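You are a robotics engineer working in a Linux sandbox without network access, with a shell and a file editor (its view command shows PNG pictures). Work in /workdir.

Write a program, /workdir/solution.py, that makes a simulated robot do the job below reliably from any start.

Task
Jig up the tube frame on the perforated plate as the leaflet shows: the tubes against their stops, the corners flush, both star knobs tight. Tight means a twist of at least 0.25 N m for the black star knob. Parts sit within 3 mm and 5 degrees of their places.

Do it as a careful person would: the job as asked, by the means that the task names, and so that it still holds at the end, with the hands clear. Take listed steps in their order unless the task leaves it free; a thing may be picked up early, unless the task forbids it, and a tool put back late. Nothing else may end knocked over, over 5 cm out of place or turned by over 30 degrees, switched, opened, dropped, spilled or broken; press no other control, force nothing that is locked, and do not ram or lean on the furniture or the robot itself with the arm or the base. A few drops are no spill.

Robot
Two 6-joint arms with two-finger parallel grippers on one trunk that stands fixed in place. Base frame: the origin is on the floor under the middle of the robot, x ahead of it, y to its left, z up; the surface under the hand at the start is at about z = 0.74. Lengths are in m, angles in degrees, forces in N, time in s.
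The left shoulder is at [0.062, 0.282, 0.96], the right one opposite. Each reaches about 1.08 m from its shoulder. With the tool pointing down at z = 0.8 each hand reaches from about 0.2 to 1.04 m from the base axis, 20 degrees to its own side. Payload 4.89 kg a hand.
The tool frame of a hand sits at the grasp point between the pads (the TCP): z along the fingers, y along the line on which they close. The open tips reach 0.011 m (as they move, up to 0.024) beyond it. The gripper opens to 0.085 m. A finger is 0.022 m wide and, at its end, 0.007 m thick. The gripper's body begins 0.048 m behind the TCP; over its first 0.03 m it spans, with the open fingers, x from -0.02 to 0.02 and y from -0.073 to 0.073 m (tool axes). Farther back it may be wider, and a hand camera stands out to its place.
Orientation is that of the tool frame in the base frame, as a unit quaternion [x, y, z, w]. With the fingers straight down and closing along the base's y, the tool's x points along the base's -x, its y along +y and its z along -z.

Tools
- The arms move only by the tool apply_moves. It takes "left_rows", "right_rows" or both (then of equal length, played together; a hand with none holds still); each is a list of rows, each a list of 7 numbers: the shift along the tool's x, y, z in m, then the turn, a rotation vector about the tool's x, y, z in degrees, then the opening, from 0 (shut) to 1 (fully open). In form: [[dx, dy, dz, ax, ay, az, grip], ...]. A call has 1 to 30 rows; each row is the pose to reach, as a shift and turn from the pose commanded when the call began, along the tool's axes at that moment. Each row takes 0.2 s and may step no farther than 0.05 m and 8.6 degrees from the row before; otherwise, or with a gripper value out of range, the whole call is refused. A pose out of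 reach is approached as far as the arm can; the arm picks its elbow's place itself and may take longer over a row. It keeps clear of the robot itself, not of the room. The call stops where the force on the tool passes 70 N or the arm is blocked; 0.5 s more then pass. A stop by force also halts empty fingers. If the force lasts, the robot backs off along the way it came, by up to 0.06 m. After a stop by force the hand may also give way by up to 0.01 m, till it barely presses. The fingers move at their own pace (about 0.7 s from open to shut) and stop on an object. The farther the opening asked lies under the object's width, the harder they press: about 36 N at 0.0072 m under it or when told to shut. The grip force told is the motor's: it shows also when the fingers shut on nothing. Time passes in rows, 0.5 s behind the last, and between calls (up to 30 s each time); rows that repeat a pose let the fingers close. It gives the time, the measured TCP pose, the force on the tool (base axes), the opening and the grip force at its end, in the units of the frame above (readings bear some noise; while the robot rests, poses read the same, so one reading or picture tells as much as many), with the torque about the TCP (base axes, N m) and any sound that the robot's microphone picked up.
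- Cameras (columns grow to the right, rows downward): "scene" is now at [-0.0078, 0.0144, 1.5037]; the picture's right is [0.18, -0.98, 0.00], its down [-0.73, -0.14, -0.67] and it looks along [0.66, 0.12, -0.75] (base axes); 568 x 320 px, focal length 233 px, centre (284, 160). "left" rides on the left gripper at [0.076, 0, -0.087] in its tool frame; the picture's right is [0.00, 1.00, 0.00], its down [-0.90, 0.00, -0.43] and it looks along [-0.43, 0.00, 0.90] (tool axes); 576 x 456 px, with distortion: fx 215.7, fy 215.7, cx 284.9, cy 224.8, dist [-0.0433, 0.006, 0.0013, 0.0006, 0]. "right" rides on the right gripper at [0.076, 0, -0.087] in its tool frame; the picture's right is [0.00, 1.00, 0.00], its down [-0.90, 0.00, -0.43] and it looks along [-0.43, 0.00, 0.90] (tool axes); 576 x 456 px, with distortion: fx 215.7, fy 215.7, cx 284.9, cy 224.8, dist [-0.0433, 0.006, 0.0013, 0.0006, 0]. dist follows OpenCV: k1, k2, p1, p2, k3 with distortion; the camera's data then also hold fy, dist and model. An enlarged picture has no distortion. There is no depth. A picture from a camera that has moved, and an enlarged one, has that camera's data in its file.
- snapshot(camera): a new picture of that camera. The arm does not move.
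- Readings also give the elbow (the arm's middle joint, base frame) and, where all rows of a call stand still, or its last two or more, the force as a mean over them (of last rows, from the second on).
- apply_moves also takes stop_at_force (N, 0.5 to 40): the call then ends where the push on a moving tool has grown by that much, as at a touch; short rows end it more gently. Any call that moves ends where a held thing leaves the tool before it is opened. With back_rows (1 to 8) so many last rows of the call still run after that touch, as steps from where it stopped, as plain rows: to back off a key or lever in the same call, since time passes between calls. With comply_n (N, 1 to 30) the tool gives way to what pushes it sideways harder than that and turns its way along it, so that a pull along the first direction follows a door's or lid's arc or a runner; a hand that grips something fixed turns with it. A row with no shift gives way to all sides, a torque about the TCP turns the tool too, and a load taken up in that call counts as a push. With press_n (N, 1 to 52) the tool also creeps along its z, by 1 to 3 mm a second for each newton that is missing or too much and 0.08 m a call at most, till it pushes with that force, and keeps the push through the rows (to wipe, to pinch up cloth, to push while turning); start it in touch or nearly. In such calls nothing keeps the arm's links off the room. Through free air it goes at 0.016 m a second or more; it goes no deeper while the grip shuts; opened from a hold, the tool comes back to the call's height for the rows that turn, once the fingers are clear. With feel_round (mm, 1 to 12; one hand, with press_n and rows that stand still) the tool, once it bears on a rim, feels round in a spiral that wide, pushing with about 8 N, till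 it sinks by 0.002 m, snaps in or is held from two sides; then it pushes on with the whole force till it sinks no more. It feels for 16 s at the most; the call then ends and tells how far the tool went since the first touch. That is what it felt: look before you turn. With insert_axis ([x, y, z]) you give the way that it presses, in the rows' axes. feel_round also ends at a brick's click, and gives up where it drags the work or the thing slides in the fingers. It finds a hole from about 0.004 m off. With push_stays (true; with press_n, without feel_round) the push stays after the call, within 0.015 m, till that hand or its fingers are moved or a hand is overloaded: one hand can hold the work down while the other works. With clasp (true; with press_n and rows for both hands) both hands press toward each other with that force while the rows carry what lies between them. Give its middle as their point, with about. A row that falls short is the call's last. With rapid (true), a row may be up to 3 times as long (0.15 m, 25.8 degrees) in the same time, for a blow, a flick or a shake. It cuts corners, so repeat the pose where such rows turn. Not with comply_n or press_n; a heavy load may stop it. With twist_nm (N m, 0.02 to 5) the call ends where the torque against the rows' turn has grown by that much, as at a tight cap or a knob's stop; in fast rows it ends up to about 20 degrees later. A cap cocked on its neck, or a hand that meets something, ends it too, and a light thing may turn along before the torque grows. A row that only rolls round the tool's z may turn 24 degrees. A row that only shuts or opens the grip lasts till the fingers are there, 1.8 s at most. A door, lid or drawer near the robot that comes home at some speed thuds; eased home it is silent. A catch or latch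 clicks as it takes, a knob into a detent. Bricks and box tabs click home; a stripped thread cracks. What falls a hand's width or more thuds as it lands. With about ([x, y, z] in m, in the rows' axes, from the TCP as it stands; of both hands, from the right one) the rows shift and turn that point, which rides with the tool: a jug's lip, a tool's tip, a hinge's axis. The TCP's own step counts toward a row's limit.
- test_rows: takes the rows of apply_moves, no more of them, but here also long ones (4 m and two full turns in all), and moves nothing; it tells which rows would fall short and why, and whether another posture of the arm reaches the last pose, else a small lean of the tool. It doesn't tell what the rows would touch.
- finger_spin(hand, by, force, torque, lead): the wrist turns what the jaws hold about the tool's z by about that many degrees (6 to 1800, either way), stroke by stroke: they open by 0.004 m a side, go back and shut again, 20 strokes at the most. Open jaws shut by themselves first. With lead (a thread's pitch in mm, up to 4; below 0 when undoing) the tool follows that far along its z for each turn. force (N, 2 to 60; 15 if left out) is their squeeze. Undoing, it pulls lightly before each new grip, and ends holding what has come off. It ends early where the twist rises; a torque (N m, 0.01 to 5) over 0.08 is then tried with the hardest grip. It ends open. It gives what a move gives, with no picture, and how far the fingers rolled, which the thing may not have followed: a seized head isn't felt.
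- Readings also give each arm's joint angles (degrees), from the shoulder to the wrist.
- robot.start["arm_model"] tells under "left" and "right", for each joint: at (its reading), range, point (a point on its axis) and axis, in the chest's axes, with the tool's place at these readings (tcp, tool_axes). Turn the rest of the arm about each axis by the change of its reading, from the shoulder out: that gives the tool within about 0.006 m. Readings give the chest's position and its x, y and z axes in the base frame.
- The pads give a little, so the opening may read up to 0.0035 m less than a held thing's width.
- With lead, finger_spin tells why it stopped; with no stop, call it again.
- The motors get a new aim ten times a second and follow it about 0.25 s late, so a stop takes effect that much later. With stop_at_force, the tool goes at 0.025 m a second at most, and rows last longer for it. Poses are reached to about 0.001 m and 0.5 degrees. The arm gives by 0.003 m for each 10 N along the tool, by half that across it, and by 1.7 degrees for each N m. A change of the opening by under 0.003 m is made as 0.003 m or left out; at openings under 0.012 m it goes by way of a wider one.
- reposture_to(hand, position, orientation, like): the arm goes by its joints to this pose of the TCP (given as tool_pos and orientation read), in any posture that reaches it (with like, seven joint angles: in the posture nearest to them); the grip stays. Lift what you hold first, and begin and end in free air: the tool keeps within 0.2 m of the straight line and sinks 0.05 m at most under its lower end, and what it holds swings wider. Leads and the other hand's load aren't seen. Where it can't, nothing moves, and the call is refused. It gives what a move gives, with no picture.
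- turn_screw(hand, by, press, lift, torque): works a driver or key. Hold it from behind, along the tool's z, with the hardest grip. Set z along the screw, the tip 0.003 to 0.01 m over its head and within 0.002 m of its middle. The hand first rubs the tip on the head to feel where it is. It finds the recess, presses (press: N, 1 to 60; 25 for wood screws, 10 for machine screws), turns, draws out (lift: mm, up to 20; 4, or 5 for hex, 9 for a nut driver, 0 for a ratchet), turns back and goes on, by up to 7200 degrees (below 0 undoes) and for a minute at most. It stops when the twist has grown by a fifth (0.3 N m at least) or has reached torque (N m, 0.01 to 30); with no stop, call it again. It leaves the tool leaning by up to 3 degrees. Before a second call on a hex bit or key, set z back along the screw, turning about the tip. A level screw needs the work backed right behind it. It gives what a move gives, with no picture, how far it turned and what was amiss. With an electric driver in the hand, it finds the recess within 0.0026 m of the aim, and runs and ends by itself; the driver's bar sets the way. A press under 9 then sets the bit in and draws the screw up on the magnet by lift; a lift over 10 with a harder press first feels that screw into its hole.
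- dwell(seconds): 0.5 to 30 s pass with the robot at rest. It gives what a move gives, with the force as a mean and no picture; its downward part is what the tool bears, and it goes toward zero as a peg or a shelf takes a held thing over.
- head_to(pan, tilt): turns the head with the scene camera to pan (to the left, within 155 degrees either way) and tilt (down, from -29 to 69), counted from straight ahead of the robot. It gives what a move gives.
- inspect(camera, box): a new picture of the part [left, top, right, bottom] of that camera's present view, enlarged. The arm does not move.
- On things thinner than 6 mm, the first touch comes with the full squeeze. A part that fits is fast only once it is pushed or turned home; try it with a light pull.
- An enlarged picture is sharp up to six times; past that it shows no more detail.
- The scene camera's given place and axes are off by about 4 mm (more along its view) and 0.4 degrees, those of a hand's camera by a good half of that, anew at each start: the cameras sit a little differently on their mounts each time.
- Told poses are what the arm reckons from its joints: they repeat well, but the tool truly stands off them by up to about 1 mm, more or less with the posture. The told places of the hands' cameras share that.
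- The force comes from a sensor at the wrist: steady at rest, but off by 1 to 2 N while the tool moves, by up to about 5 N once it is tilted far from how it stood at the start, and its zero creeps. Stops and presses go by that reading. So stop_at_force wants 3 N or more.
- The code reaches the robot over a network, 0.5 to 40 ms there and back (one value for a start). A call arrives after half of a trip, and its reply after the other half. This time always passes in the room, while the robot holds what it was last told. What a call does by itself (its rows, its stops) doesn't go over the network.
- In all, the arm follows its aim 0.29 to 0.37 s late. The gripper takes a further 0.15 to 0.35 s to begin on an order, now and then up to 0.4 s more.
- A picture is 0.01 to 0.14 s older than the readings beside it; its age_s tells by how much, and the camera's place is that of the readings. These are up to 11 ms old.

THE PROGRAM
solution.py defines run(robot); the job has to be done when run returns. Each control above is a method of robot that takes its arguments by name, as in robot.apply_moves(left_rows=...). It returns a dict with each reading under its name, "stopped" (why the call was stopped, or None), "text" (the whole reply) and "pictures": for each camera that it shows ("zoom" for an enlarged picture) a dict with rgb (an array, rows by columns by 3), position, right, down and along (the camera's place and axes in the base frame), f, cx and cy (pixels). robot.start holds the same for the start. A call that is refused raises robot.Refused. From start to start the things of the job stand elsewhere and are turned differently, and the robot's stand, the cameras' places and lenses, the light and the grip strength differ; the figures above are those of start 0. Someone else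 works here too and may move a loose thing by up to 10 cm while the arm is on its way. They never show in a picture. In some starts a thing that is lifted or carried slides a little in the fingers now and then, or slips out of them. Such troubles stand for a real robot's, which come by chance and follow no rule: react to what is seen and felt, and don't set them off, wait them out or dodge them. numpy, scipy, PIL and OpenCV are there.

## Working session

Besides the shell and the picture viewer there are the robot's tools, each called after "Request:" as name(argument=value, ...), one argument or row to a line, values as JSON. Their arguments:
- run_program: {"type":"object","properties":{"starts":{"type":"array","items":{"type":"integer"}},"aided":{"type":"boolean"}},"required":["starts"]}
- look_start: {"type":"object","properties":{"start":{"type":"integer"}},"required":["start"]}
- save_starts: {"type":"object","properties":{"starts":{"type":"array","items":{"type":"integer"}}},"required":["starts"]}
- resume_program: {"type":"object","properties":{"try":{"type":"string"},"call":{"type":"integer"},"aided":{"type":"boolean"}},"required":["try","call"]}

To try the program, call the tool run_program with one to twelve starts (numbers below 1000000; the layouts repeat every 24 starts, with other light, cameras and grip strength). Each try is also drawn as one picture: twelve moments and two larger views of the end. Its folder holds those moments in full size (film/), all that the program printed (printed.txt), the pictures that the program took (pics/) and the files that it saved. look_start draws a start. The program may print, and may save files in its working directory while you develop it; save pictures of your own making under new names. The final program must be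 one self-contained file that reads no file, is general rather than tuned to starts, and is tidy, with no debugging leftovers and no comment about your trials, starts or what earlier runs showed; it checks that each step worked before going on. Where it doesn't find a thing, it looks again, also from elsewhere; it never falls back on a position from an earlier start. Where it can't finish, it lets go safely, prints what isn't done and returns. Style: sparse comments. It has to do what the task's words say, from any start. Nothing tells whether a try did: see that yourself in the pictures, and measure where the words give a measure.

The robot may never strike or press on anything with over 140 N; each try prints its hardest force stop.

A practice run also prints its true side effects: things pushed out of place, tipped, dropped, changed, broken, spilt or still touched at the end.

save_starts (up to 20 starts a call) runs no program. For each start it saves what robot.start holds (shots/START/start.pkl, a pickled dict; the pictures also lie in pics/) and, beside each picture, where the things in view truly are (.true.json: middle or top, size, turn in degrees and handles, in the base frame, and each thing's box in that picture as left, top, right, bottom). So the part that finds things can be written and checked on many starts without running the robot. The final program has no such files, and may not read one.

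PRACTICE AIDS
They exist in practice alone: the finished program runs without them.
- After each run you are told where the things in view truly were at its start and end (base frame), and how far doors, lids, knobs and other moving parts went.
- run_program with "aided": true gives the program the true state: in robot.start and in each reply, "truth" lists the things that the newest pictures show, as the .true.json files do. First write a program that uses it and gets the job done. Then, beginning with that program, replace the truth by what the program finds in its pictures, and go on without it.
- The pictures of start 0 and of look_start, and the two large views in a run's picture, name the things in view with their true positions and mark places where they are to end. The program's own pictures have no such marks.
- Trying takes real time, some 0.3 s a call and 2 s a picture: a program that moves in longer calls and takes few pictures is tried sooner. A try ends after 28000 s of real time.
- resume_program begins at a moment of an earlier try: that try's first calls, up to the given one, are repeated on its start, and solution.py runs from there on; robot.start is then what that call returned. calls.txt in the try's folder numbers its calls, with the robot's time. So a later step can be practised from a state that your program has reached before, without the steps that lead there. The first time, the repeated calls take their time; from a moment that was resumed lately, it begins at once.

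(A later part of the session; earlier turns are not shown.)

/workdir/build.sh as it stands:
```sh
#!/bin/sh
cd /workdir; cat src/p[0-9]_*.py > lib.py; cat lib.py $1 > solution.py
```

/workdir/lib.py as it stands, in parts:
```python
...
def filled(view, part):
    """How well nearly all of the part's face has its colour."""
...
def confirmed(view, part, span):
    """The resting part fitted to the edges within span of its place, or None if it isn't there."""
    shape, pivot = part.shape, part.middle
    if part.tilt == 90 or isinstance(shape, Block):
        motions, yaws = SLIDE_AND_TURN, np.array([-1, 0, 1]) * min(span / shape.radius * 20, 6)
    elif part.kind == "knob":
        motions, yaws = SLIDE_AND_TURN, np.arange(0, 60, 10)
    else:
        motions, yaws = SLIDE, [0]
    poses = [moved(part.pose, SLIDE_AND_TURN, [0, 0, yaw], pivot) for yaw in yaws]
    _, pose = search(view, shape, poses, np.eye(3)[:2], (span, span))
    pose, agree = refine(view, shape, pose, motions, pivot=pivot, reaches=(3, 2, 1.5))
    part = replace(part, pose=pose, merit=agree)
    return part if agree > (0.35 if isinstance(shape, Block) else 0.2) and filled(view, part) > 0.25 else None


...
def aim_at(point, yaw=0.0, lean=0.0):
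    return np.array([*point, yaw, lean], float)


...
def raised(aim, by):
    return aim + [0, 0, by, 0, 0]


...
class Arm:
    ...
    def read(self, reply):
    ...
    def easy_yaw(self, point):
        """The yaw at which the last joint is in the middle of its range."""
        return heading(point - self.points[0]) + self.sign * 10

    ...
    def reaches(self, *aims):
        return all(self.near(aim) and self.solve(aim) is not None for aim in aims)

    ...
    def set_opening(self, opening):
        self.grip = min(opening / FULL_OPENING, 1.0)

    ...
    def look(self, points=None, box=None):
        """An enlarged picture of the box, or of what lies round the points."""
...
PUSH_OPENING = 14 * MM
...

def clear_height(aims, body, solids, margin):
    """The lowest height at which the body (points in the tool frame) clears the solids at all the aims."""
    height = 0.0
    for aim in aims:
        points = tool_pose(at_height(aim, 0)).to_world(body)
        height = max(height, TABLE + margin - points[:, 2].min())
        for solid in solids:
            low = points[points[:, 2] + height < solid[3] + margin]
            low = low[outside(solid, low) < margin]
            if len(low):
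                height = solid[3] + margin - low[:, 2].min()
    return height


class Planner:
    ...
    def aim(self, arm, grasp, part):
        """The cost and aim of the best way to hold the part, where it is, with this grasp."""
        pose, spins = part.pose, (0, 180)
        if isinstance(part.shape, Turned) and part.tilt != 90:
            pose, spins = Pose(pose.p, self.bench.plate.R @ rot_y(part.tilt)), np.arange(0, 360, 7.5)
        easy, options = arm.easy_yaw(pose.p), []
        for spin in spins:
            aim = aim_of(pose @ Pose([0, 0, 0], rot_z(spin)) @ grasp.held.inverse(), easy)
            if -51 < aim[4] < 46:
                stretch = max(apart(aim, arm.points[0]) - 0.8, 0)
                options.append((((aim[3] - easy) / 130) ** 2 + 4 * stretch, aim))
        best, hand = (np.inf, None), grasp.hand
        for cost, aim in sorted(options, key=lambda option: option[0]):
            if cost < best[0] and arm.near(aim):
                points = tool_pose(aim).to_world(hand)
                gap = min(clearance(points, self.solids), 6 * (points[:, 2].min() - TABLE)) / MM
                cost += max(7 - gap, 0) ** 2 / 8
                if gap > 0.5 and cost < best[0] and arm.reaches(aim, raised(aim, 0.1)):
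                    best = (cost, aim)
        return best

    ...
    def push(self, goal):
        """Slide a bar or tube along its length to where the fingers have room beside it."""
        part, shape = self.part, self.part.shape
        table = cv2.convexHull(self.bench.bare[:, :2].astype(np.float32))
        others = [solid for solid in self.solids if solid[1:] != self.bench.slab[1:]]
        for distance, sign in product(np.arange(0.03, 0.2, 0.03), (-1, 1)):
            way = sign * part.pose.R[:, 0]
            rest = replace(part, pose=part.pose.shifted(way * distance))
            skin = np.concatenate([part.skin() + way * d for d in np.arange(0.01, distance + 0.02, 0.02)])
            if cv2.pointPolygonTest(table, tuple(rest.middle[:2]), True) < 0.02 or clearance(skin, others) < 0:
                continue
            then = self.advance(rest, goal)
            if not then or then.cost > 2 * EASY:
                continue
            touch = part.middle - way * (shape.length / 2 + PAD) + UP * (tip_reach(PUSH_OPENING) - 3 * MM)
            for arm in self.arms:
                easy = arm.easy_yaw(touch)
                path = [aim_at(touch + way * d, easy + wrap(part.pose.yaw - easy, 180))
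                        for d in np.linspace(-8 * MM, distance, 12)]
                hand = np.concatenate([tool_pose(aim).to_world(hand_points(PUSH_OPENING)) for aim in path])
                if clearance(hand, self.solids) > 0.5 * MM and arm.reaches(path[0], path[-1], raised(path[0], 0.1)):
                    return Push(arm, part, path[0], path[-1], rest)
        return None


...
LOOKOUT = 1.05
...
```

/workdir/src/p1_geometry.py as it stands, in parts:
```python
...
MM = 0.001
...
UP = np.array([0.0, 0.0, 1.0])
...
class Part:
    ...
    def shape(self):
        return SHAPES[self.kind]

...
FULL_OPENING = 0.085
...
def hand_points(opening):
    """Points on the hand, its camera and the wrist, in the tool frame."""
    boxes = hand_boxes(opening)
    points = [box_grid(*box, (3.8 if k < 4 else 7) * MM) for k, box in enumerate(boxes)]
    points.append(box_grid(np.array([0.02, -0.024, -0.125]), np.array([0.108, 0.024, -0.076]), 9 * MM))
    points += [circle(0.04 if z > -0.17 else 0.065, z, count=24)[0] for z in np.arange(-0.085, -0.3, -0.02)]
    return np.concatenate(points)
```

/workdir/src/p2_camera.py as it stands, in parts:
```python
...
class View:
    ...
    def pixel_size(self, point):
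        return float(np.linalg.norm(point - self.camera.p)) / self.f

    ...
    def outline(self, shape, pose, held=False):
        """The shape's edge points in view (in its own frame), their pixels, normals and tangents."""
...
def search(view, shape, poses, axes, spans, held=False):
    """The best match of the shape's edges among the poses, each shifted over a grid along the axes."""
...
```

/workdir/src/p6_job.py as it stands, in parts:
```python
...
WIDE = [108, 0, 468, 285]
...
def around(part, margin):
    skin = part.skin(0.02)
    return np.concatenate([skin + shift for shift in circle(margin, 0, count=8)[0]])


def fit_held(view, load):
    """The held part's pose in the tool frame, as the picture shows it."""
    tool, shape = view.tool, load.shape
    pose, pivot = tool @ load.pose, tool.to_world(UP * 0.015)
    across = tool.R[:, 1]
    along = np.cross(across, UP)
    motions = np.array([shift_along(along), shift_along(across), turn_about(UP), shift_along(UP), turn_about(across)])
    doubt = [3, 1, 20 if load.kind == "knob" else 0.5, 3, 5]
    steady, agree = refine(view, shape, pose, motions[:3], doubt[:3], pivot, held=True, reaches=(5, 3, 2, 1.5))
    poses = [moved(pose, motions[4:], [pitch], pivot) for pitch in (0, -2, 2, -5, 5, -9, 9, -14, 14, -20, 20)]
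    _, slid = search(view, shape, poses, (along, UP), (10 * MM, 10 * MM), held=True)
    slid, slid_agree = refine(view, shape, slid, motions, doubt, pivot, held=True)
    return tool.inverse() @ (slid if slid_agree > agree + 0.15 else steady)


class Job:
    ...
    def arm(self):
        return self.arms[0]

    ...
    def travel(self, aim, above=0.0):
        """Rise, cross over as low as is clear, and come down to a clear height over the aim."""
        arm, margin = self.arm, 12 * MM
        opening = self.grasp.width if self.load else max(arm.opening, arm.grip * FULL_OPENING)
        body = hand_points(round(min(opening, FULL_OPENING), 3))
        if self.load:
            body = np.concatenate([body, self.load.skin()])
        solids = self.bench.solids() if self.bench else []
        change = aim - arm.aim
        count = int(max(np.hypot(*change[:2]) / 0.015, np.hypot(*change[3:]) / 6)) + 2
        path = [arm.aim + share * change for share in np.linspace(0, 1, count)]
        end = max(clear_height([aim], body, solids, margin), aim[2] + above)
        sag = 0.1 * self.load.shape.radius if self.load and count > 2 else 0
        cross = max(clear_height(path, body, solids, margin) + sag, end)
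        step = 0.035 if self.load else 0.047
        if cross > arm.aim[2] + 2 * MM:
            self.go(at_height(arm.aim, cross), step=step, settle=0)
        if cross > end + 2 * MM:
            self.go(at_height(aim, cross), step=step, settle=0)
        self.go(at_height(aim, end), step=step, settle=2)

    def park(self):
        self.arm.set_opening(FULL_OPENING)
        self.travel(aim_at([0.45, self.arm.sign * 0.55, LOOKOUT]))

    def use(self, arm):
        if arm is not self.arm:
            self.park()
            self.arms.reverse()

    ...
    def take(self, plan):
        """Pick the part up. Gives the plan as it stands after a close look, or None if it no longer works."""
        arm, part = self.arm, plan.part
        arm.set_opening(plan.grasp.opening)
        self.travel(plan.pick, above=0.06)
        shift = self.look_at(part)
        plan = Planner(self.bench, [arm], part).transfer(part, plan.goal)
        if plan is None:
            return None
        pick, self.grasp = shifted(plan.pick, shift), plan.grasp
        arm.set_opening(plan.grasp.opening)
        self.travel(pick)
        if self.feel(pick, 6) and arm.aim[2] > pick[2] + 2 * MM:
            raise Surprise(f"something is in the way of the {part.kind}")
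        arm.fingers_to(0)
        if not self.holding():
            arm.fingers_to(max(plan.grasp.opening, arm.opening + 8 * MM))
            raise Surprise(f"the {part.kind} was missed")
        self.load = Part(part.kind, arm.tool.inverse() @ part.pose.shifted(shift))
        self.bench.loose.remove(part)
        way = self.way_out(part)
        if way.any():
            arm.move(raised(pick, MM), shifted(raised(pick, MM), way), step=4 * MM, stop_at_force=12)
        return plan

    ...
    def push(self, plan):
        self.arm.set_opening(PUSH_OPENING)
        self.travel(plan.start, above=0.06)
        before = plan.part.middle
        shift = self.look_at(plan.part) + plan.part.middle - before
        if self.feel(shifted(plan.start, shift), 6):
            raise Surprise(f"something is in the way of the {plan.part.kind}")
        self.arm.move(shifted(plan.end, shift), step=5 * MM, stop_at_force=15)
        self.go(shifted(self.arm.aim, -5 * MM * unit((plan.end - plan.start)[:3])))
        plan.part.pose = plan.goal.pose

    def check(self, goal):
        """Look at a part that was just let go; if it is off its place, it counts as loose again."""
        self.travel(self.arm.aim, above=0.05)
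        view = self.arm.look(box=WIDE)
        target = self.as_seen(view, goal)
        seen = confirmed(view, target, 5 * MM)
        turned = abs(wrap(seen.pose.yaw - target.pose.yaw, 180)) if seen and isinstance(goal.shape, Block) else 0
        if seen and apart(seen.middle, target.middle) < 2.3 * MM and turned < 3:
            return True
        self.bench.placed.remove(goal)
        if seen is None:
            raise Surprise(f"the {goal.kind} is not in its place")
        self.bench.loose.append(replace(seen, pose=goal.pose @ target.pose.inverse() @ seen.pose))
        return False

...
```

```bash
cd /workdir && cat > ed.py <<'EOF'
def sub(f,*pairs):
    import glob
    p=glob.glob(f'/workdir/src/p{f}_*.py')[0]; s=open(p).read()
    for a,b in zip(pairs[::2],pairs[1::2]):
        assert s.count(a)==1,(s.count(a),a)
        s=s.replace(a,b)
    open(p,'w').write(s)
EOF
python - <<'EOF'
from ed import sub
sub(3,'''    return part if agree > (0.35 if isinstance(shape, Block) else 0.2) and filled(view, part) > 0.25 else None
''','''    if isinstance(shape, Block):
        return part if agree > 0.35 and filled(view, part) > 0.25 else None
    close = view.pixel_size(pivot) < 0.7 * MM
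    return part if close and agree > 0.45 or agree > 0.2 and filled(view, part) > 0.25 else None
''')
sub(5,'''arm.reaches(aim, raised(aim, 0.1)):
                    best''','''arm.reaches(aim, raised(aim, hover(part) + 0.04)):
                    best''','''def clear_height(''','''def hover(part):
    """The height over its grip from which the hand's camera takes in the whole part."""
    return max(0.06, part.shape.radius)


def clear_height(''','arm.reaches(path[0], path[-1], raised(path[0], 0.1))','arm.reaches(path[0], path[-1], raised(path[0], hover(part)))')
sub(6,'''        cross = max(clear_height(path, body, solids, margin) + sag, end)
''','''        cross = clear_height(path, body, solids, margin) + sag
''','''self.travel(plan.pick, above=0.06)''','''self.travel(plan.pick, above=hover(part))''',
'''self.travel(plan.start, above=0.06)''','''self.travel(plan.start, above=hover(plan.part))''',
'''        self.travel(self.arm.aim, above=0.05)
        view = self.arm.look(box=WIDE)
''','''        self.travel(self.arm.aim, above=hover(goal))
        view = self.arm.look(around(goal, 0.07))
''','''    _, slid = search(view, shape, poses, (along, UP), (10 * MM, 10 * MM), held=True)
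''','''    ends_show = (abs(view.outline(shape, pose, held=True)[3][:, 0]) < 0.7).sum() >= 10
    _, slid = search(view, shape, poses, (along, UP), (10 * MM * ends_show, 10 * MM), held=True)
''','''        self.travel(self.arm.aim, above=0.05)
        self.park()''','''        self.park()''')
EOF
grep -n "def travel" -A22 src/p6_job.py
```

```text
88:    def travel(self, aim, above=0.0):
89-        """Rise, cross over as low as is clear, and come down to a clear height over the aim."""
90-        arm, margin = self.arm, 12 * MM
91-        opening = self.grasp.width if self.load else max(arm.opening, arm.grip * FULL_OPENING)
92-        body = hand_points(round(min(opening, FULL_OPENING), 3))
93-        if self.load:
94-            body = np.concatenate([body, self.load.skin()])
95-        solids = self.bench.solids() if self.bench else []
96-        change = aim - arm.aim
97-        count = int(max(np.hypot(*change[:2]) / 0.015, np.hypot(*change[3:]) / 6)) + 2
98-        path = [arm.aim + share * change for share in np.linspace(0, 1, count)]
99-        end = max(clear_height([aim], body, solids, margin), aim[2] + above)
100-        sag = 0.1 * self.load.shape.radius if self.load and count > 2 else 0
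101-        cross = clear_height(path, body, solids, margin) + sag
102-        step = 0.035 if self.load else 0.047
103-        if cross > arm.aim[2] + 2 * MM:
104-            self.go(at_height(arm.aim, cross), step=step, settle=0)
105-        if cross > end + 2 * MM:
106-            self.go(at_height(aim, cross), step=step, settle=0)
107-        self.go(at_height(aim, end), step=step, settle=2)
108-
109-    def park(self):
110-        self.arm.set_opening(FULL_OPENING)
```

```bash
cd /workdir && python - <<'EOF'
from ed import sub
sub(6,'''    def travel(self, aim, above=0.0):
        """Rise, cross over as low as is clear, and come down to a clear height over the aim."""
        arm, margin = self.arm, 12 * MM
        opening = self.grasp.width if self.load else max(arm.opening, arm.grip * FULL_OPENING)
        body = hand_points(round(min(opening, FULL_OPENING), 3))
''','''    def travel(self, aim, above=0.0, opening=None):
        """Rise, cross over as low as is clear, and come to a clear height over the aim."""
        arm, margin = self.arm, 12 * MM
        body = np.concatenate([hand_points(round(min(w, FULL_OPENING), 3)) for w in {arm.opening, opening or arm.opening}])
''','''        if cross > end + 2 * MM:
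''','''        if opening:
            arm.set_opening(opening)
        if cross > end + 2 * MM:
''','''        self.arm.set_opening(FULL_OPENING)
        self.travel(aim_at([0.45, self.arm.sign * 0.55, LOOKOUT]))
''','''        self.travel(aim_at([0.45, self.arm.sign * 0.55, LOOKOUT]), opening=FULL_OPENING)
''','''        arm.set_opening(FULL_OPENING)
        self.travel(aim)
''','''        self.travel(aim, opening=FULL_OPENING)
''','''        arm.set_opening(plan.grasp.opening)
        self.travel(plan.pick, above=hover(part))
''','''        self.travel(plan.pick, hover(part), plan.grasp.opening)
''','''        arm.set_opening(plan.grasp.opening)
        self.travel(pick)
''','''        self.travel(pick, opening=plan.grasp.opening)
''','''        self.arm.set_opening(PUSH_OPENING)
        self.travel(plan.start, above=hover(plan.part))
''','''        self.travel(plan.start, hover(plan.part), PUSH_OPENING)
''','''        arm.set_opening(opening)
        self.travel(aim_at(top, arm.easy_yaw(top)), above=0.05)
''','''        self.travel(aim_at(top, arm.easy_yaw(top)), 0.05, opening)
''')
EOF
sh build.sh x_debug.py; python -c "import solution"
```

```text
(no output)
```

Request:
run_program(
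  starts=[0,1,4,5,7],
)

```text
start 0: the program ran to its end; ended at 875 s after 504 calls; force stops 0; side effects: none; picture: runs/020_start0/film.png
truly, at the start (base frame, m): silver stop middle [0.57, 0.38, 0.766], turned -90.0 degrees; silver stop middle [0.529, 0.18, 0.76], turned -149.0 degrees; silver stop middle [0.62, 0.38, 0.766], turned -90.0 degrees; silver stop middle [0.62, 0.33, 0.766], turned -90.0 degrees; silver stop middle [0.67, 0.38, 0.766], turned -90.0 degrees; silver stop middle [0.67, 0.33, 0.766], turned -90.0 degrees; brass locating pin middle [0.514, 0.358, 0.764], turned 111.0 degrees; long square tube middle [0.673, -0.115, 0.752], turned -11.0 degrees; short square tube middle [0.628, -0.279, 0.752], turned -1.0 degrees; orange clamp bar middle [0.592, 0.493, 0.746], turned 140.0 degrees; thrust ring middle [0.534, 0.612, 0.744], turned -15.0 degrees; long square tube middle [0.66, -0.196, 0.752], turned 0.0 degrees; short square tube middle [0.781, -0.283, 0.752], turned 10.0 degrees; orange clamp bar middle [0.719, 0.529, 0.746], turned -8.0 degrees; thrust ring middle [0.779, 0.406, 0.744], turned 159.0 degrees; drilled cross plate middle [0.75, -0.427, 0.745], turned 121.0 degrees
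truly, at the end (base frame, m): silver stop middle [0.795, 0.0, 0.784], turned -123.0 degrees; silver stop middle [0.595, 0.2, 0.784], turned -157.0 degrees; silver stop middle [0.795, 0.2, 0.784], turned -104.0 degrees; silver stop middle [0.595, 0.0, 0.784], turned -150.0 degrees; silver stop middle [0.695, -0.05, 0.784], turned -144.0 degrees; silver stop middle [0.695, 0.25, 0.784], turned -157.0 degrees; brass locating pin middle [0.745, 0.1, 0.788], turned -18.0 degrees; brass locating pin middle [0.645, 0.1, 0.788], turned 88.0 degrees; long square tube middle [0.77, 0.1, 0.794], turned -90.0 degrees; short square tube middle [0.695, 0.225, 0.794], turned -1.0 degrees; orange clamp bar middle [0.695, 0.199, 0.813], turned 90.0 degrees; thrust ring middle [0.695, 0.0, 0.823], turned -67.0 degrees; long square tube middle [0.62, 0.099, 0.794], turned -90.0 degrees; short square tube middle [0.696, -0.026, 0.794], turned 0.0 degrees; orange clamp bar middle [0.695, -0.001, 0.813], turned -90.0 degrees; thrust ring middle [0.695, 0.199, 0.823], turned 143.0 degrees
stopped in row 4 (left hand): the held thing left the tool; the commanded pose is now the measured one; looking again
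the long tube was missed; looking again
The frame is jigged up and both knobs are tight.

start 1: the program ran to its end; ended at 854 s after 451 calls; force stops 0; side effects: none; picture: runs/020_start1/film.png
truly, at the start (base frame, m): silver stop middle [0.67, 0.23, 0.766], turned -90.0 degrees; silver stop middle [0.67, 0.18, 0.766], turned -90.0 degrees; silver stop middle [0.72, 0.23, 0.766], turned -90.0 degrees; silver stop middle [0.72, 0.18, 0.766], turned -90.0 degrees; silver stop middle [0.77, 0.23, 0.766], turned -90.0 degrees; silver stop middle [0.8, 0.137, 0.76], turned 101.0 degrees; brass locating pin middle [1.008, 0.143, 0.764], turned -10.0 degrees; brass locating pin middle [0.937, -0.052, 0.764], turned 89.0 degrees; long square tube middle [0.763, -0.272, 0.752], turned 4.0 degrees; short square tube middle [0.702, -0.403, 0.752], turned -5.0 degrees; orange clamp bar middle [0.806, 0.296, 0.746], turned 92.0 degrees; thrust ring middle [0.623, 0.147, 0.744], turned -52.0 degrees; long square tube middle [0.767, -0.334, 0.752], turned 1.0 degrees; short square tube middle [0.94, -0.491, 0.752], turned -174.0 degrees; orange clamp bar middle [0.781, 0.438, 0.746], turned 134.0 degrees; thrust ring middle [0.974, 0.399, 0.744], turned -82.0 degrees
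truly, at the end (base frame, m): silver stop middle [0.795, -0.2, 0.784], turned -88.0 degrees; silver stop middle [0.695, 0.05, 0.784], turned -99.0 degrees; silver stop middle [0.895, 0.05, 0.784], turned -99.0 degrees; silver stop middle [0.695, -0.15, 0.784], turned -104.0 degrees; silver stop middle [0.795, 0.1, 0.784], turned -124.0 degrees; silver stop middle [0.895, -0.15, 0.784], turned 19.0 degrees; brass locating pin middle [0.845, -0.05, 0.788], turned -25.0 degrees; brass locating pin middle [0.745, -0.05, 0.788], turned 103.0 degrees; long square tube middle [0.87, -0.049, 0.794], turned 90.0 degrees; short square tube middle [0.795, 0.076, 0.794], turned 0.0 degrees; orange clamp bar middle [0.795, 0.05, 0.813], turned 89.0 degrees; thrust ring middle [0.795, 0.05, 0.823], turned -59.0 degrees; long square tube middle [0.72, -0.049, 0.794], turned 90.0 degrees; short square tube middle [0.795, -0.175, 0.794], turned -180.0 degrees; orange clamp bar middle [0.795, -0.15, 0.813], turned 90.0 degrees; thrust ring middle [0.795, -0.15, 0.823], turned -120.0 degrees
The frame is jigged up and both knobs are tight.

start 4: the program ran to its end; ended at 919 s after 520 calls; force stops 0; side effects: none; picture: runs/020_start4/film.png
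truly, at the start (base frame, m): silver stop middle [0.417, 0.303, 0.76], turned 64.0 degrees; silver stop middle [0.397, 0.211, 0.752], turned 92.0 degrees; silver stop middle [0.52, 0.28, 0.766], turned -90.0 degrees; silver stop middle [0.52, 0.23, 0.766], turned -90.0 degrees; silver stop middle [0.57, 0.28, 0.766], turned -90.0 degrees; silver stop middle [0.57, 0.23, 0.766], turned -90.0 degrees; brass locating pin middle [0.521, 0.51, 0.764], turned 19.0 degrees; brass locating pin middle [0.788, 0.27, 0.764], turned -163.0 degrees; long square tube middle [0.554, -0.203, 0.752], turned -11.0 degrees; short square tube middle [0.481, -0.369, 0.752], turned 134.0 degrees; orange clamp bar middle [0.531, 0.359, 0.746], turned -90.0 degrees; thrust ring middle [0.589, 0.527, 0.744], turned 41.0 degrees; long square tube middle [0.576, -0.279, 0.752], turned 2.0 degrees; short square tube middle [0.849, -0.351, 0.752], turned 141.0 degrees; orange clamp bar middle [0.494, 0.421, 0.746], turned -92.0 degrees; thrust ring middle [0.776, 0.378, 0.744], turned 162.0 degrees
truly, at the end (base frame, m): silver stop middle [0.695, 0.1, 0.784], turned 62.0 degrees; silver stop middle [0.695, -0.1, 0.784], turned 97.0 degrees; silver stop middle [0.595, -0.15, 0.784], turned -91.0 degrees; silver stop middle [0.495, 0.1, 0.784], turned -100.0 degrees; silver stop middle [0.595, 0.15, 0.784], turned -94.0 degrees; silver stop middle [0.495, -0.1, 0.784], turned -102.0 degrees; brass locating pin middle [0.645, 0.0, 0.788], turned -26.0 degrees; brass locating pin middle [0.545, 0.0, 0.788], turned 168.0 degrees; long square tube middle [0.52, -0.001, 0.794], turned -90.0 degrees; short square tube middle [0.596, 0.125, 0.794], turned -179.0 degrees; orange clamp bar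 middle [0.595, -0.1, 0.813], turned -90.0 degrees; thrust ring middle [0.595, -0.1, 0.823], turned -19.0 degrees; long square tube middle [0.67, -0.001, 0.794], turned -90.0 degrees; short square tube middle [0.595, -0.125, 0.794], turned 179.0 degrees; orange clamp bar middle [0.595, 0.1, 0.813], turned -90.0 degrees; thrust ring middle [0.595, 0.1, 0.823], turned 132.0 degrees
stopped in row 10 (left hand): the held thing left the tool; the commanded pose is now the measured one; looking again
The frame is jigged up and both knobs are tight.

start 5: the program ran to its end; ended at 387 s after 220 calls; force stops 0; side effects: none; picture: runs/020_start5/film.png
truly, at the start (base frame, m): silver stop middle [0.623, 0.468, 0.76], turned -70.0 degrees; silver stop middle [0.67, 0.33, 0.766], turned -90.0 degrees; silver stop middle [0.72, 0.38, 0.766], turned -90.0 degrees; silver stop middle [0.72, 0.33, 0.766], turned -90.0 degrees; silver stop middle [0.892, 0.392, 0.76], turned 4.0 degrees; silver stop middle [0.77, 0.33, 0.766], turned -90.0 degrees; brass locating pin middle [0.653, 0.597, 0.764], turned -133.0 degrees; brass locating pin middle [1.02, 0.389, 0.764], turned 163.0 degrees; long square tube middle [0.752, -0.102, 0.752], turned -1.0 degrees; short square tube middle [0.688, -0.284, 0.752], turned 135.0 degrees; orange clamp bar middle [0.924, 0.576, 0.746], turned -14.0 degrees; thrust ring middle [0.835, 0.587, 0.744], turned 107.0 degrees; long square tube middle [0.881, -0.162, 0.752], turned 0.0 degrees; short square tube middle [0.883, -0.243, 0.752], turned -34.0 degrees; orange clamp bar middle [0.735, 0.51, 0.746], turned -87.0 degrees; thrust ring middle [0.735, 0.603, 0.744], turned -46.0 degrees
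truly, at the end (base frame, m): silver stop middle [0.895, 0.2, 0.784], turned -92.0 degrees; silver stop middle [0.695, 0.2, 0.784], turned -98.0 degrees; silver stop middle [0.795, -0.05, 0.784], turned -144.0 degrees; silver stop middle [0.695, 0.0, 0.784], turned -112.0 degrees; silver stop middle [0.869, 0.305, 0.753], turned -15.0 degrees; silver stop middle [0.795, 0.25, 0.784], turned -128.0 degrees; brass locating pin middle [0.653, 0.597, 0.764], turned -133.0 degrees; brass locating pin middle [1.02, 0.389, 0.764], turned 163.0 degrees; long square tube middle [0.752, -0.102, 0.752], turned -1.0 degrees; short square tube middle [0.688, -0.284, 0.752], turned 135.0 degrees; orange clamp bar middle [0.924, 0.576, 0.746], turned -14.0 degrees; thrust ring middle [0.835, 0.587, 0.744], turned 107.0 degrees; long square tube middle [0.881, -0.162, 0.752], turned 0.0 degrees; short square tube middle [0.883, -0.243, 0.752], turned -34.0 degrees; orange clamp bar middle [0.735, 0.51, 0.746], turned -87.0 degrees; thrust ring middle [0.735, 0.603, 0.744], turned -46.0 degrees
the stop is no longer there; looking again
no stop is within reach; looking again
no stop is within reach; looking again
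no stop is within reach; looking again
no stop is within reach; looking again
no stop is within reach; looking again
Stopped: a stop could not be put in place
Not done: stop at F5, pin at D2, pin at D4, long tube at B5-F5, long tube at B1-F1, short tube at A3, short tube at G3, cross plate at D3, bar at B3, bar at F3, ring at B3, ring at F3, knob at B3, knob at F3

start 7: the program ran to its end; ended at 735 s after 420 calls; force stops 0; side effects: none; picture: runs/020_start7/film.png
truly, at the start (base frame, m): silver stop middle [0.473, 0.228, 0.76], turned -94.0 degrees; silver stop middle [0.475, 0.049, 0.76], turned 8.0 degrees; silver stop middle [0.57, 0.28, 0.766], turned -90.0 degrees; silver stop middle [0.57, 0.23, 0.766], turned -90.0 degrees; silver stop middle [0.62, 0.28, 0.766], turned -90.0 degrees; silver stop middle [0.62, 0.23, 0.766], turned -90.0 degrees; brass locating pin middle [0.5, 0.174, 0.764], turned 160.0 degrees; brass locating pin middle [0.488, -0.082, 0.764], turned 83.0 degrees; long square tube middle [0.677, -0.205, 0.752], turned 10.0 degrees; short square tube middle [0.524, -0.443, 0.752], turned 57.0 degrees; orange clamp bar middle [0.557, 0.387, 0.746], turned -91.0 degrees; thrust ring middle [0.848, 0.498, 0.744], turned -107.0 degrees; long square tube middle [0.623, -0.29, 0.752], turned -8.0 degrees; short square tube middle [0.902, -0.294, 0.752], turned -115.0 degrees; orange clamp bar middle [0.576, 0.527, 0.746], turned 17.0 degrees; thrust ring middle [0.868, 0.31, 0.744], turned 17.0 degrees
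truly, at the end (base frame, m): silver stop middle [0.645, -0.15, 0.784], turned -63.0 degrees; silver stop middle [0.545, 0.1, 0.784], turned 11.0 degrees; silver stop middle [0.745, -0.1, 0.784], turned -111.0 degrees; silver stop middle [0.545, -0.1, 0.784], turned -112.0 degrees; silver stop middle [0.745, 0.1, 0.784], turned -97.0 degrees; silver stop middle [0.645, 0.15, 0.784], turned -81.0 degrees; brass locating pin middle [0.695, 0.0, 0.788], turned 160.0 degrees; brass locating pin middle [0.595, 0.0, 0.788], turned 91.0 degrees; long square tube middle [0.57, 0.0, 0.794], turned -90.0 degrees; short square tube middle [0.646, -0.125, 0.794], turned 0.0 degrees; orange clamp bar middle [0.645, 0.1, 0.813], turned -90.0 degrees; thrust ring middle [0.645, -0.1, 0.823], turned -151.0 degrees; long square tube middle [0.72, -0.001, 0.794], turned -90.0 degrees; short square tube middle [0.646, 0.125, 0.794], turned 180.0 degrees; orange clamp bar middle [0.645, -0.101, 0.813], turned -90.0 degrees; thrust ring middle [0.645, 0.1, 0.823], turned 2.0 degrees
the knob is no longer there; looking again
something is in the way of the knob; looking again
out of reach; looking again
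out of reach; looking again
out of reach; looking again
Stopped: a knob could not be put in place
Not done: knob at F3
```

View /workdir/runs/020_start0/film.png

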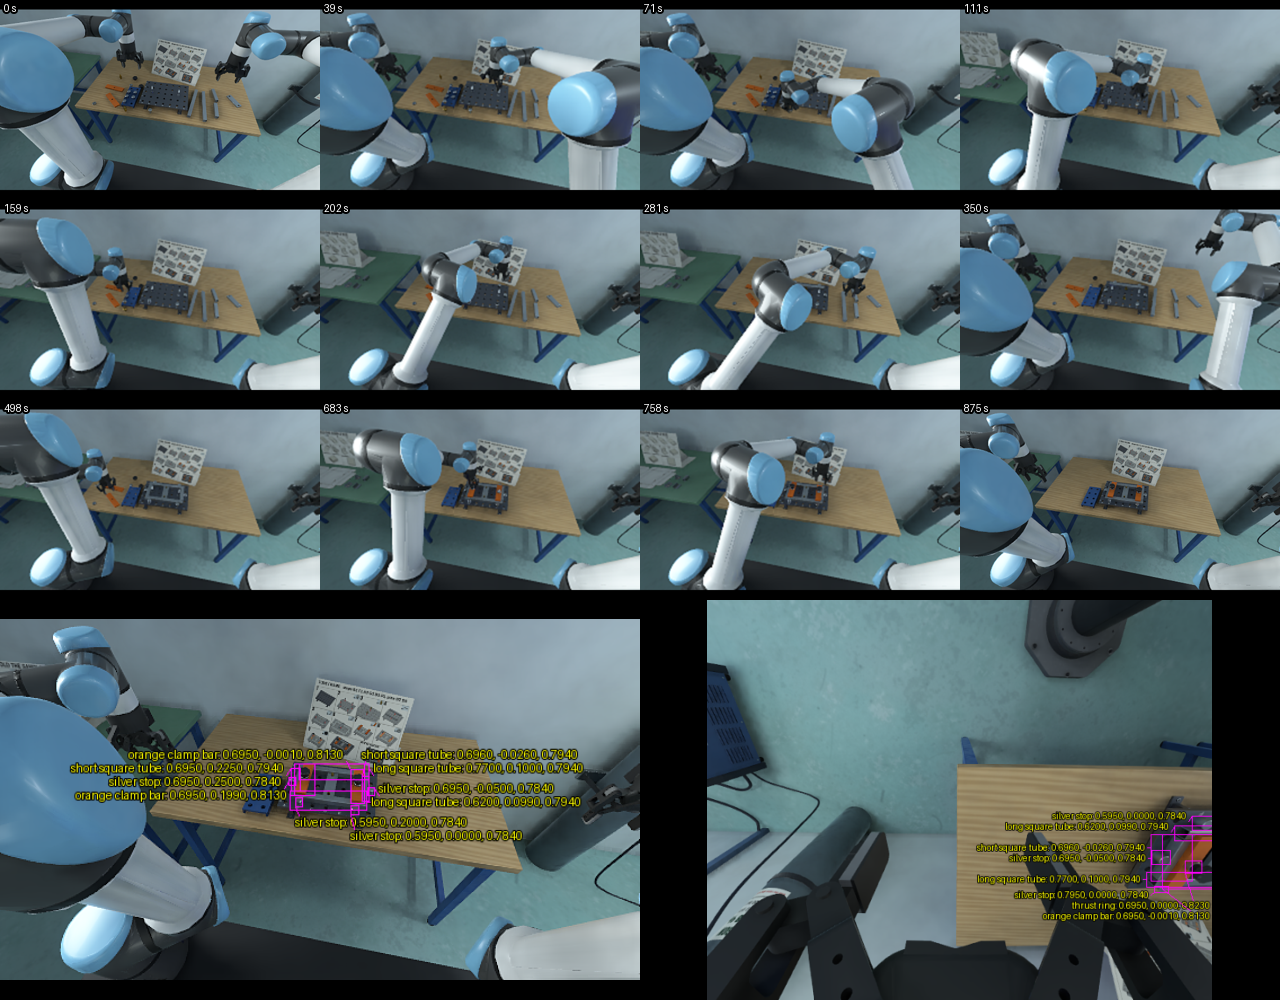

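```bash
cd /workdir; cat > lg.py <<'EOF'
import sys,re
# lg.py run start_pattern nth nlines
run,pat,nth,n=sys.argv[1],sys.argv[2],int(sys.argv[3]),int(sys.argv[4]); back=int(sys.argv[5]) if len(sys.argv)>5 else 0
L=open(f'runs/{run}/log.txt').read().splitlines()
idx=[i for i,l in enumerate(L) if re.search(pat,l)]
i=idx[nth]
for l in L[max(i-back,0):i+n]:
    if l.startswith(('as_seen','look_at','  look')): 
        if l.startswith('  look'): print(l,end=';')
        continue
    l=re.sub(r'stopped in row (\d+) \(\w+ hand\): (.{0,28}).*',r'STOP\1 \2',l).replace("{'stop_at_force': ","{f").replace('aim ','')
    print(re.sub(r'\s+',' ',l)[:230])
EOF
python lg.py 020_start0 "^install knob" 0 100
```

```text
install knob <[0. 0.1 0.055] [0. 0. 0.]>
take [left <knob [0.8622 0.3957 0.753 ] yaw36.5 t0 m0.44> pick[0.8622 0.3957 0.7751 7.7391 0. ] place[ 0.6943 0.2003 0.8721 -7.2609 0. ] open0.054 c0.0]
 t595.3 l n11 [0.8625 0.3954 0.8785] [7.5 0.2] w53.9 F[ 0.5 -0.5 0.8] T[0.09 0.06 0. ] 
 t596.7 l n4 [0.8624 0.3961 0.8351] [ 8. -0.4] w53.9 F[ 0.4 -0.2 1. ] T[0.04 0.05 0.02] 
  look #89; confirmed <knob [0.8625 0.3958 0.753 ] yaw36.0 t0 m0.74> d [0.27 0.08 0. ]
 -> look_at [0. 0. 0.]
 t598.3 l n4 [0.8622 0.3949 0.7977] [7.5 0.3] w53.9 F[-0.1 -0.6 0.6] T[ 0.11 -0.02 0.01] 
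 t600.5 l n8 {f6} [0.8623 0.3962 0.7748] [ 8. -0.2] w53.9 F[0.3 0.1 0.6] T[-0.01 0.02 0.02] 
 t602.6 l n1 [0.8624 0.3962 0.775 ] [ 8. -0.2] w43.5 F[ 0.6 -0.1 0.8] T[0.01 0.08 0.01] 
 -> take [left <knob [0.8625 0.3958 0.753 ] yaw36.0 t0 m0.44> pick[0.8625 0.3958 0.7751 7.7391 0. ] place[ 0.6943 0.2003 0.8721 -7.2609 0. ] open0.054 c0.0]
fit_in [ 0.6943 0.2003 0.8721 -7.2609 0. ] <knob [0.6943 0.2003 0.85 ] yaw0.2 t0 m0.00>
 t604.2 l n5 [0.862 0.396 0.8934] [ 8. -0.2] w43.5 F[ 0.3 -0.3 -0.7] T[ 0.05 0.04 -0.02] 
 t606.7 l n9 [0.6949 0.2009 0.893 ] [-7.3 -0.1] w43.5 F[ 0.4 0.3 -0.3] T[-0.01 0.05 0. ] 
 t607.9 l n3 [0.6936 0.2003 0.8911] [-7.3 0.2] w43.5 F[0.5 0.3 0.7] T[-0.03 0.07 0.02] 
  look #90; held knob d [-0.28 1.3 0. ] turn [-0. 0. -0.6]
 -> as_seen <knob [0.6949 0.2005 0.85 ] yaw0.1 t0 m0.00>
 t609.3 l n3 [0.6949 0.1997 0.891 ] [-7.3 -0.1] w43.5 F[ 0.6 -0.1 0.5] T[0.03 0.07 0.01] 
insert [ 0.6945 0.1999 0.872 -7.2609 -0.2045]
 t611.6 l n8 {f8} [0.6956 0.2 0.8721] [-7.3 -0.1] w43.5 F[ 0.5 -0.5 2.1] T[0.08 0.02 0.02] STOP8 the force on the tool change
 -> insert True
 t612.8 l n1 [0.6956 0.2 0.872 ] [-7.3 -0.1] w53.9 F[ 0.1 -0.3 1. ] T[0.05 0.01 0.02] 
check <knob [0.6943 0.2003 0.85 ] yaw0.2 t0 m0.00>
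 t613.9 l n2 [0.6955 0.2 0.8944] [-7.3 0. ] w53.9 F[ 0.2 -0.3 0.3] T[ 0.06 0.02 -0.01] 
 t615.3 l n4 [0.6954 0.1997 0.932 ] [-7.3 -0.3] w53.9 F[ 0.4 -0.5 0.6] T[0.09 0.05 0. ] 
  look #91; -> as_seen <knob [0.6949 0.2006 0.85 ] yaw0.1 t0 m0.00>
 confirmed <knob [0.6955 0.2007 0.85 ] yaw21.8 t0 m0.77> d [0.57 0.05 0. ]
 -> check True
 -> install <knob [0.6943 0.2003 0.85 ] yaw0.2 t0 m0.00>
tighten <knob [0.6943 0.2003 0.85 ] yaw0.2 t0 m0.00>
 t616.6 l n3 [0.6944 0.2006 0.9229] [-8.8 0. ] w57.1 F[ 0.2 -0.2 0.7] T[0.04 0.03 0.01] 
  look #92; -> as_seen <knob [0.695 0.2006 0.85 ] yaw0.1 t0 m0.00>
 t618.7 l n7 [0.6945 0.2005 0.9224] [141. -0.4] w57.1 F[ 0.5 -0.2 1.1] T[0.04 0.07 0. ] 
 t622.3 l n15 {f8} [0.6953 0.2006 0.8718] [140.8 -0. ] w57.1 F[ 0.3 -0.2 0.6] T[0.04 0.03 0.02] 
 t624.2 l n1 [0.6949 0.2001 0.872 ] [140.8 0.2] w43.5 F[ 0.9 -3.7 0.9] T[0.06 0.02 0.02] 
 t628.4 l n17 {'twist_nm': 0.15} [0.6948 0.2002 0.8707] [-159.5 0.2] w43.5 F[ 1.2 -4.2 0.9] T[0. 0.02 0.03] 
 ["left joints allow a turn about the tool's z of: [20.0, -320.0]"]
 t629.6 l n1 [0.695 0.2005 0.8707] [-159.3 0.2] w56.0 F[0.5 0.2 0.5] T[0. 0.07 0. ] 
 t633.1 l n14 [0.6949 0.2003 0.8706] [140.8 0. ] w56.0 F[0.2 0.1 0.6] T[0.02 0.02 0.01] 
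 t634.3 l n3 {f8} [0.6948 0.2012 0.8707] [140.8 0.4] w56.0 F[ 0.5 -0.3 0.3] T[ 0.06 0.07 -0.01] 
 t636.4 l n1 [0.6944 0.2004 0.8712] [140.8 0.4] w43.2 F[-3. -1.5 1.1] T[ 0.11 0.02 -0.02] 
 t640.4 l n17 {'twist_nm': 0.15} [0.6943 0.1998 0.87 ] [-159.4 0.2] w43.2 F[-2.1 -3.6 0.7] T[0.15 0.05 0.04] 
 ["left joints allow a turn about the tool's z of: [20.0, -320.0]"]
 t641.6 l n1 [0.6952 0.201 0.8698] [-158.9 0.3] w56.0 F[ 0. -0.5 0.2] T[ 0.1 -0.01 0. ] 
 t645.0 l n14 [0.695 0.2007 0.87 ] [140.8 0.3] w56.0 F[ 0.2 -0.2 1.3] T[0.03 0.02 0. ] 
 t646.3 l n3 {f8} [0.6949 0.2007 0.87 ] [140.7 0.3] w56.0 F[ 0.3 -0.3 1.3] T[0.05 0.03 0.01] 
 t648.1 l n1 [0.6945 0.2003 0.8705] [140.7 0.1] w44.1 F[-3.4 -0.5 3.6] T[0. 0.06 0.01] 
 t652.1 l n17 {'twist_nm': 0.15} [0.6946 0.1999 0.8691] [-159.6 0.2] w44.1 F[-1.7 -2.5 4.3] T[0.02 0.09 0.05] 
 ["left joints allow a turn about the tool's z of: [20.0, -320.0]"]
 t653.8 l n1 [0.6946 0.1999 0.8691] [-159.7 0.2] w56.3 F[0.4 0.4 0.4] T[-0.04 0.06 0. ] 
 t657.2 l n14 [0.6951 0.2009 0.8685] [141.7 -0.1] w56.3 F[ 0.5 -0.5 0.3] T[0.08 0.07 0.01] 
 t658.4 l n3 {f8} [0.6951 0.2008 0.8685] [141.5 -0.1] w56.3 F[ 0.4 -0.3 0.2] T[0.05 0.05 0. ] 
 t660.5 l n1 [0.6944 0.2002 0.8684] [141.4 -0. ] w43.5 F[-0.3 0. 0.6] T[ 0.02 -0.03 0. ] 
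 t664.5 l n17 {'twist_nm': 0.15} [0.6944 0.2 0.8673] [-159. -0.1] w43.5 F[ 1.3 -3.1 0.6] T[0.07 0.04 0.05] 
 ["left joints allow a turn about the tool's z of: [20.0, -320.0]"]
 t665.8 l n1 [0.6943 0.2 0.8674] [-158.4 -0.1] w56.0 F[ 0.2 -0.4 0.6] T[0.07 0.03 0. ] 
 t669.2 l n14 [0.6948 0.2003 0.8671] [140.8 0.4] w56.0 F[0.4 0.1 0.1] T[-0.01 0.05 0.01] 
 t670.4 l n3 {f8} [0.6947 0.2004 0.8672] [140.7 -0.4] w56.0 F[ 0.2 -0.5 0.3] T[0.07 0.03 0.01] 
 t672.2 l n1 [0.6945 0.2002 0.8673] [140.7 -0.5] w43.5 F[ 0.9 -3.7 0.6] T[0.08 0.04 0.03] 
 t676.3 l n17 {'twist_nm': 0.15} [0.6948 0.1999 0.866 ] [-159.5 0. ] w43.2 F[ 2.3 -3.8 0.1] T[0.12 0.21 0.04] 
 ["left joints allow a turn about the tool's z of: [20.0, -320.0]"]
 t678.1 l n1 [0.6948 0.1998 0.8659] [-159.6 0.1] w56.0 F[ 0.8 -0.2 0.1] T[0.03 0.1 0.02] 
 t681.5 l n14 [0.6953 0.2009 0.8659] [141.3 -0.1] w56.0 F[ 0.3 -0.5 0.6] T[0.08 0.04 0. ] 
 t682.8 l n3 {f8} [0.6943 0.2008 0.8657] [141.2 -0.3] w56.0 F[ 0.3 -0.5 0.5] T[0.09 0.04 0.02] 
 t684.6 l n1 [0.6943 0.2005 0.8659] [141.2 -0.3] w44.1 F[ 0.1 -0.3 0.5] T[ 0.06 0.01 -0.01] 
 t688.7 l n17 {'twist_nm': 0.15} [0.6943 0.1999 0.8648] [-158.9 0.4] w44.1 F[-0.6 -2.8 0.8] T[0.06 0.26 0.05] 
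 ["left joints allow a turn about the tool's z of: [20.0, -320.0]"]
 t689.7 l n1 [0.6953 0.2002 0.8647] [-159. 0.4] w56.3 F[-0.1 -0.4 0.7] T[ 0.07 -0.03 0.01] 
 t693.1 l n14 [0.6951 0.2006 0.8646] [141.2 -0.1] w56.3 F[ 0.6 -0.1 0.8] T[0.01 0.07 0.01] 
 t694.4 l n3 {f8} [0.6951 0.2004 0.8648] [141. -0.1] w56.3 F[ 0.6 -0.4 0.6] T[0.06 0.06 0.02] 
 t696.2 l n1 [0.6949 0.2002 0.8649] [141. -0.1] w43.5 F[ 0.8 -0.3 0.3] T[0.06 0.1 0.04] 
 t700.2 l n17 {'twist_nm': 0.15} [0.6949 0.2 0.8637] [-159. 0.1] w43.5 F[-0.4 -0.8 0.9] T[ 0.1 -0.04 0.05] 
 ["left joints allow a turn about the tool's z of: [20.0, -320.0]"]
 t701.7 l n1 [0.6948 0.2 0.8637] [-159. 0.1] w56.0 F[ 0.1 -0.4 0.2] T[0.06 0.01 0.02] 
 t705.1 l n14 [0.6947 0.2003 0.8636] [141. -0.] w56.0 F[ 0.5 -0.2 0.3] T[0.03 0.05 0.02] 
 t706.3 l n3 {f8} [0.6947 0.2002 0.8636] [141. -0.] w56.0 F[ 0.3 -0.3 -0.1] T[0.05 0.01 0.02] 
 t708.2 l n1 [0.6947 0.2001 0.8638] [141. 0.] w43.5 F[0.6 0. 0.7] T[0.01 0.06 0.01] 
 t709.8 l n17 {'twist_nm': 0.15} [0.6949 0.2002 0.8635] [69.8 -0. ] w43.5 F[0.5 0.4 0.6] T[-0.01 0.02 -0.17] STOP6 the torque grew by the amoun
 ["left joints allow a turn about the tool's z of: [250.0, -90.0]", 'STOP6 the torque grew by the amoun
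 t711.2 l n1 [0.6949 0.2002 0.8635] [70.2 -0. ] w56.0 F[ 0. -0.5 0.4] T[ 0.08 -0.01 0.01] 
 t712.5 l n3 [0.6949 0.2002 0.8634] [130.6 0. ] w56.0 F[0.5 0. 0.6] T[0.01 0.07 0.01] 
 t713.7 l n3 {f8} [0.6949 0.2001 0.8635] [130.5 0. ] w56.0 F[ 0.7 -0.1 0.6] T[0.03 0.09 0.01] 
 t715.8 l n1 [0.6949 0.1998 0.8638] [130.5 -0.1] w43.5 F[ 0.5 -3.7 3.2] T[0.1 0.07 0.04] 
 t718.7 l n14 {'twist_nm': 0.38} [0.6949 0.1998 0.8638] [117.1 -0.2] w43.5 F[ 0.1 -0.2 1.8] T[-0.03 0.24 -0.16] STOP6 the torque grew by the amoun
 ["left joints allow a turn about the tool's z of: [300.0, -50.0]", 'STOP6 the torque grew by the amoun
 t719.9 l n1 [0.6949 0.1998 0.8638] [117.5 -0.2] w56.0 F[0.1 0.1 0.5] T[-0.01 0.02 0.02] 
 t721.1 l n3 [0.6947 0.201 0.8636] [168.1 -0.1] w56.0 F[ 0.2 -0.2 0.5] T[0.04 0.02 0.01] 
 t722.4 l n3 {f8} [0.6957 0.2011 0.8636] [167.9 -0.1] w56.0 F[ 0.1 -0.2 0.8] T[ 0.03 -0.01 0.02] 
 t724.2 l n1 [0.6954 0.2 0.8639] [168. -0.3] w43.5 F[ 0.3 -1.9 3.1] T[-0.29 0.06 0.14] 
 t725.2 l n14 {'twist_nm': 0.38} [0.6951 0.2001 0.8638] [165.5 -0.2] w43.5 F[-1. -0.2 1.6] T[ 0.02 0.01 -0.36] STOP3 the torque grew by the amoun
 ["left joints allow a turn about the tool's z of: [340.0, 0.0]", 'STOP3 the torque grew by the amoun
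 t726.4 l n1 [0.6951 0.2 0.8638] [166.4 -0.2] w56.3 F[0.2 0.1 0.5] T[0. 0.03 0.02] 
install knob <[ 0. -0.1 0.055] [0. 0. 0.]>
```

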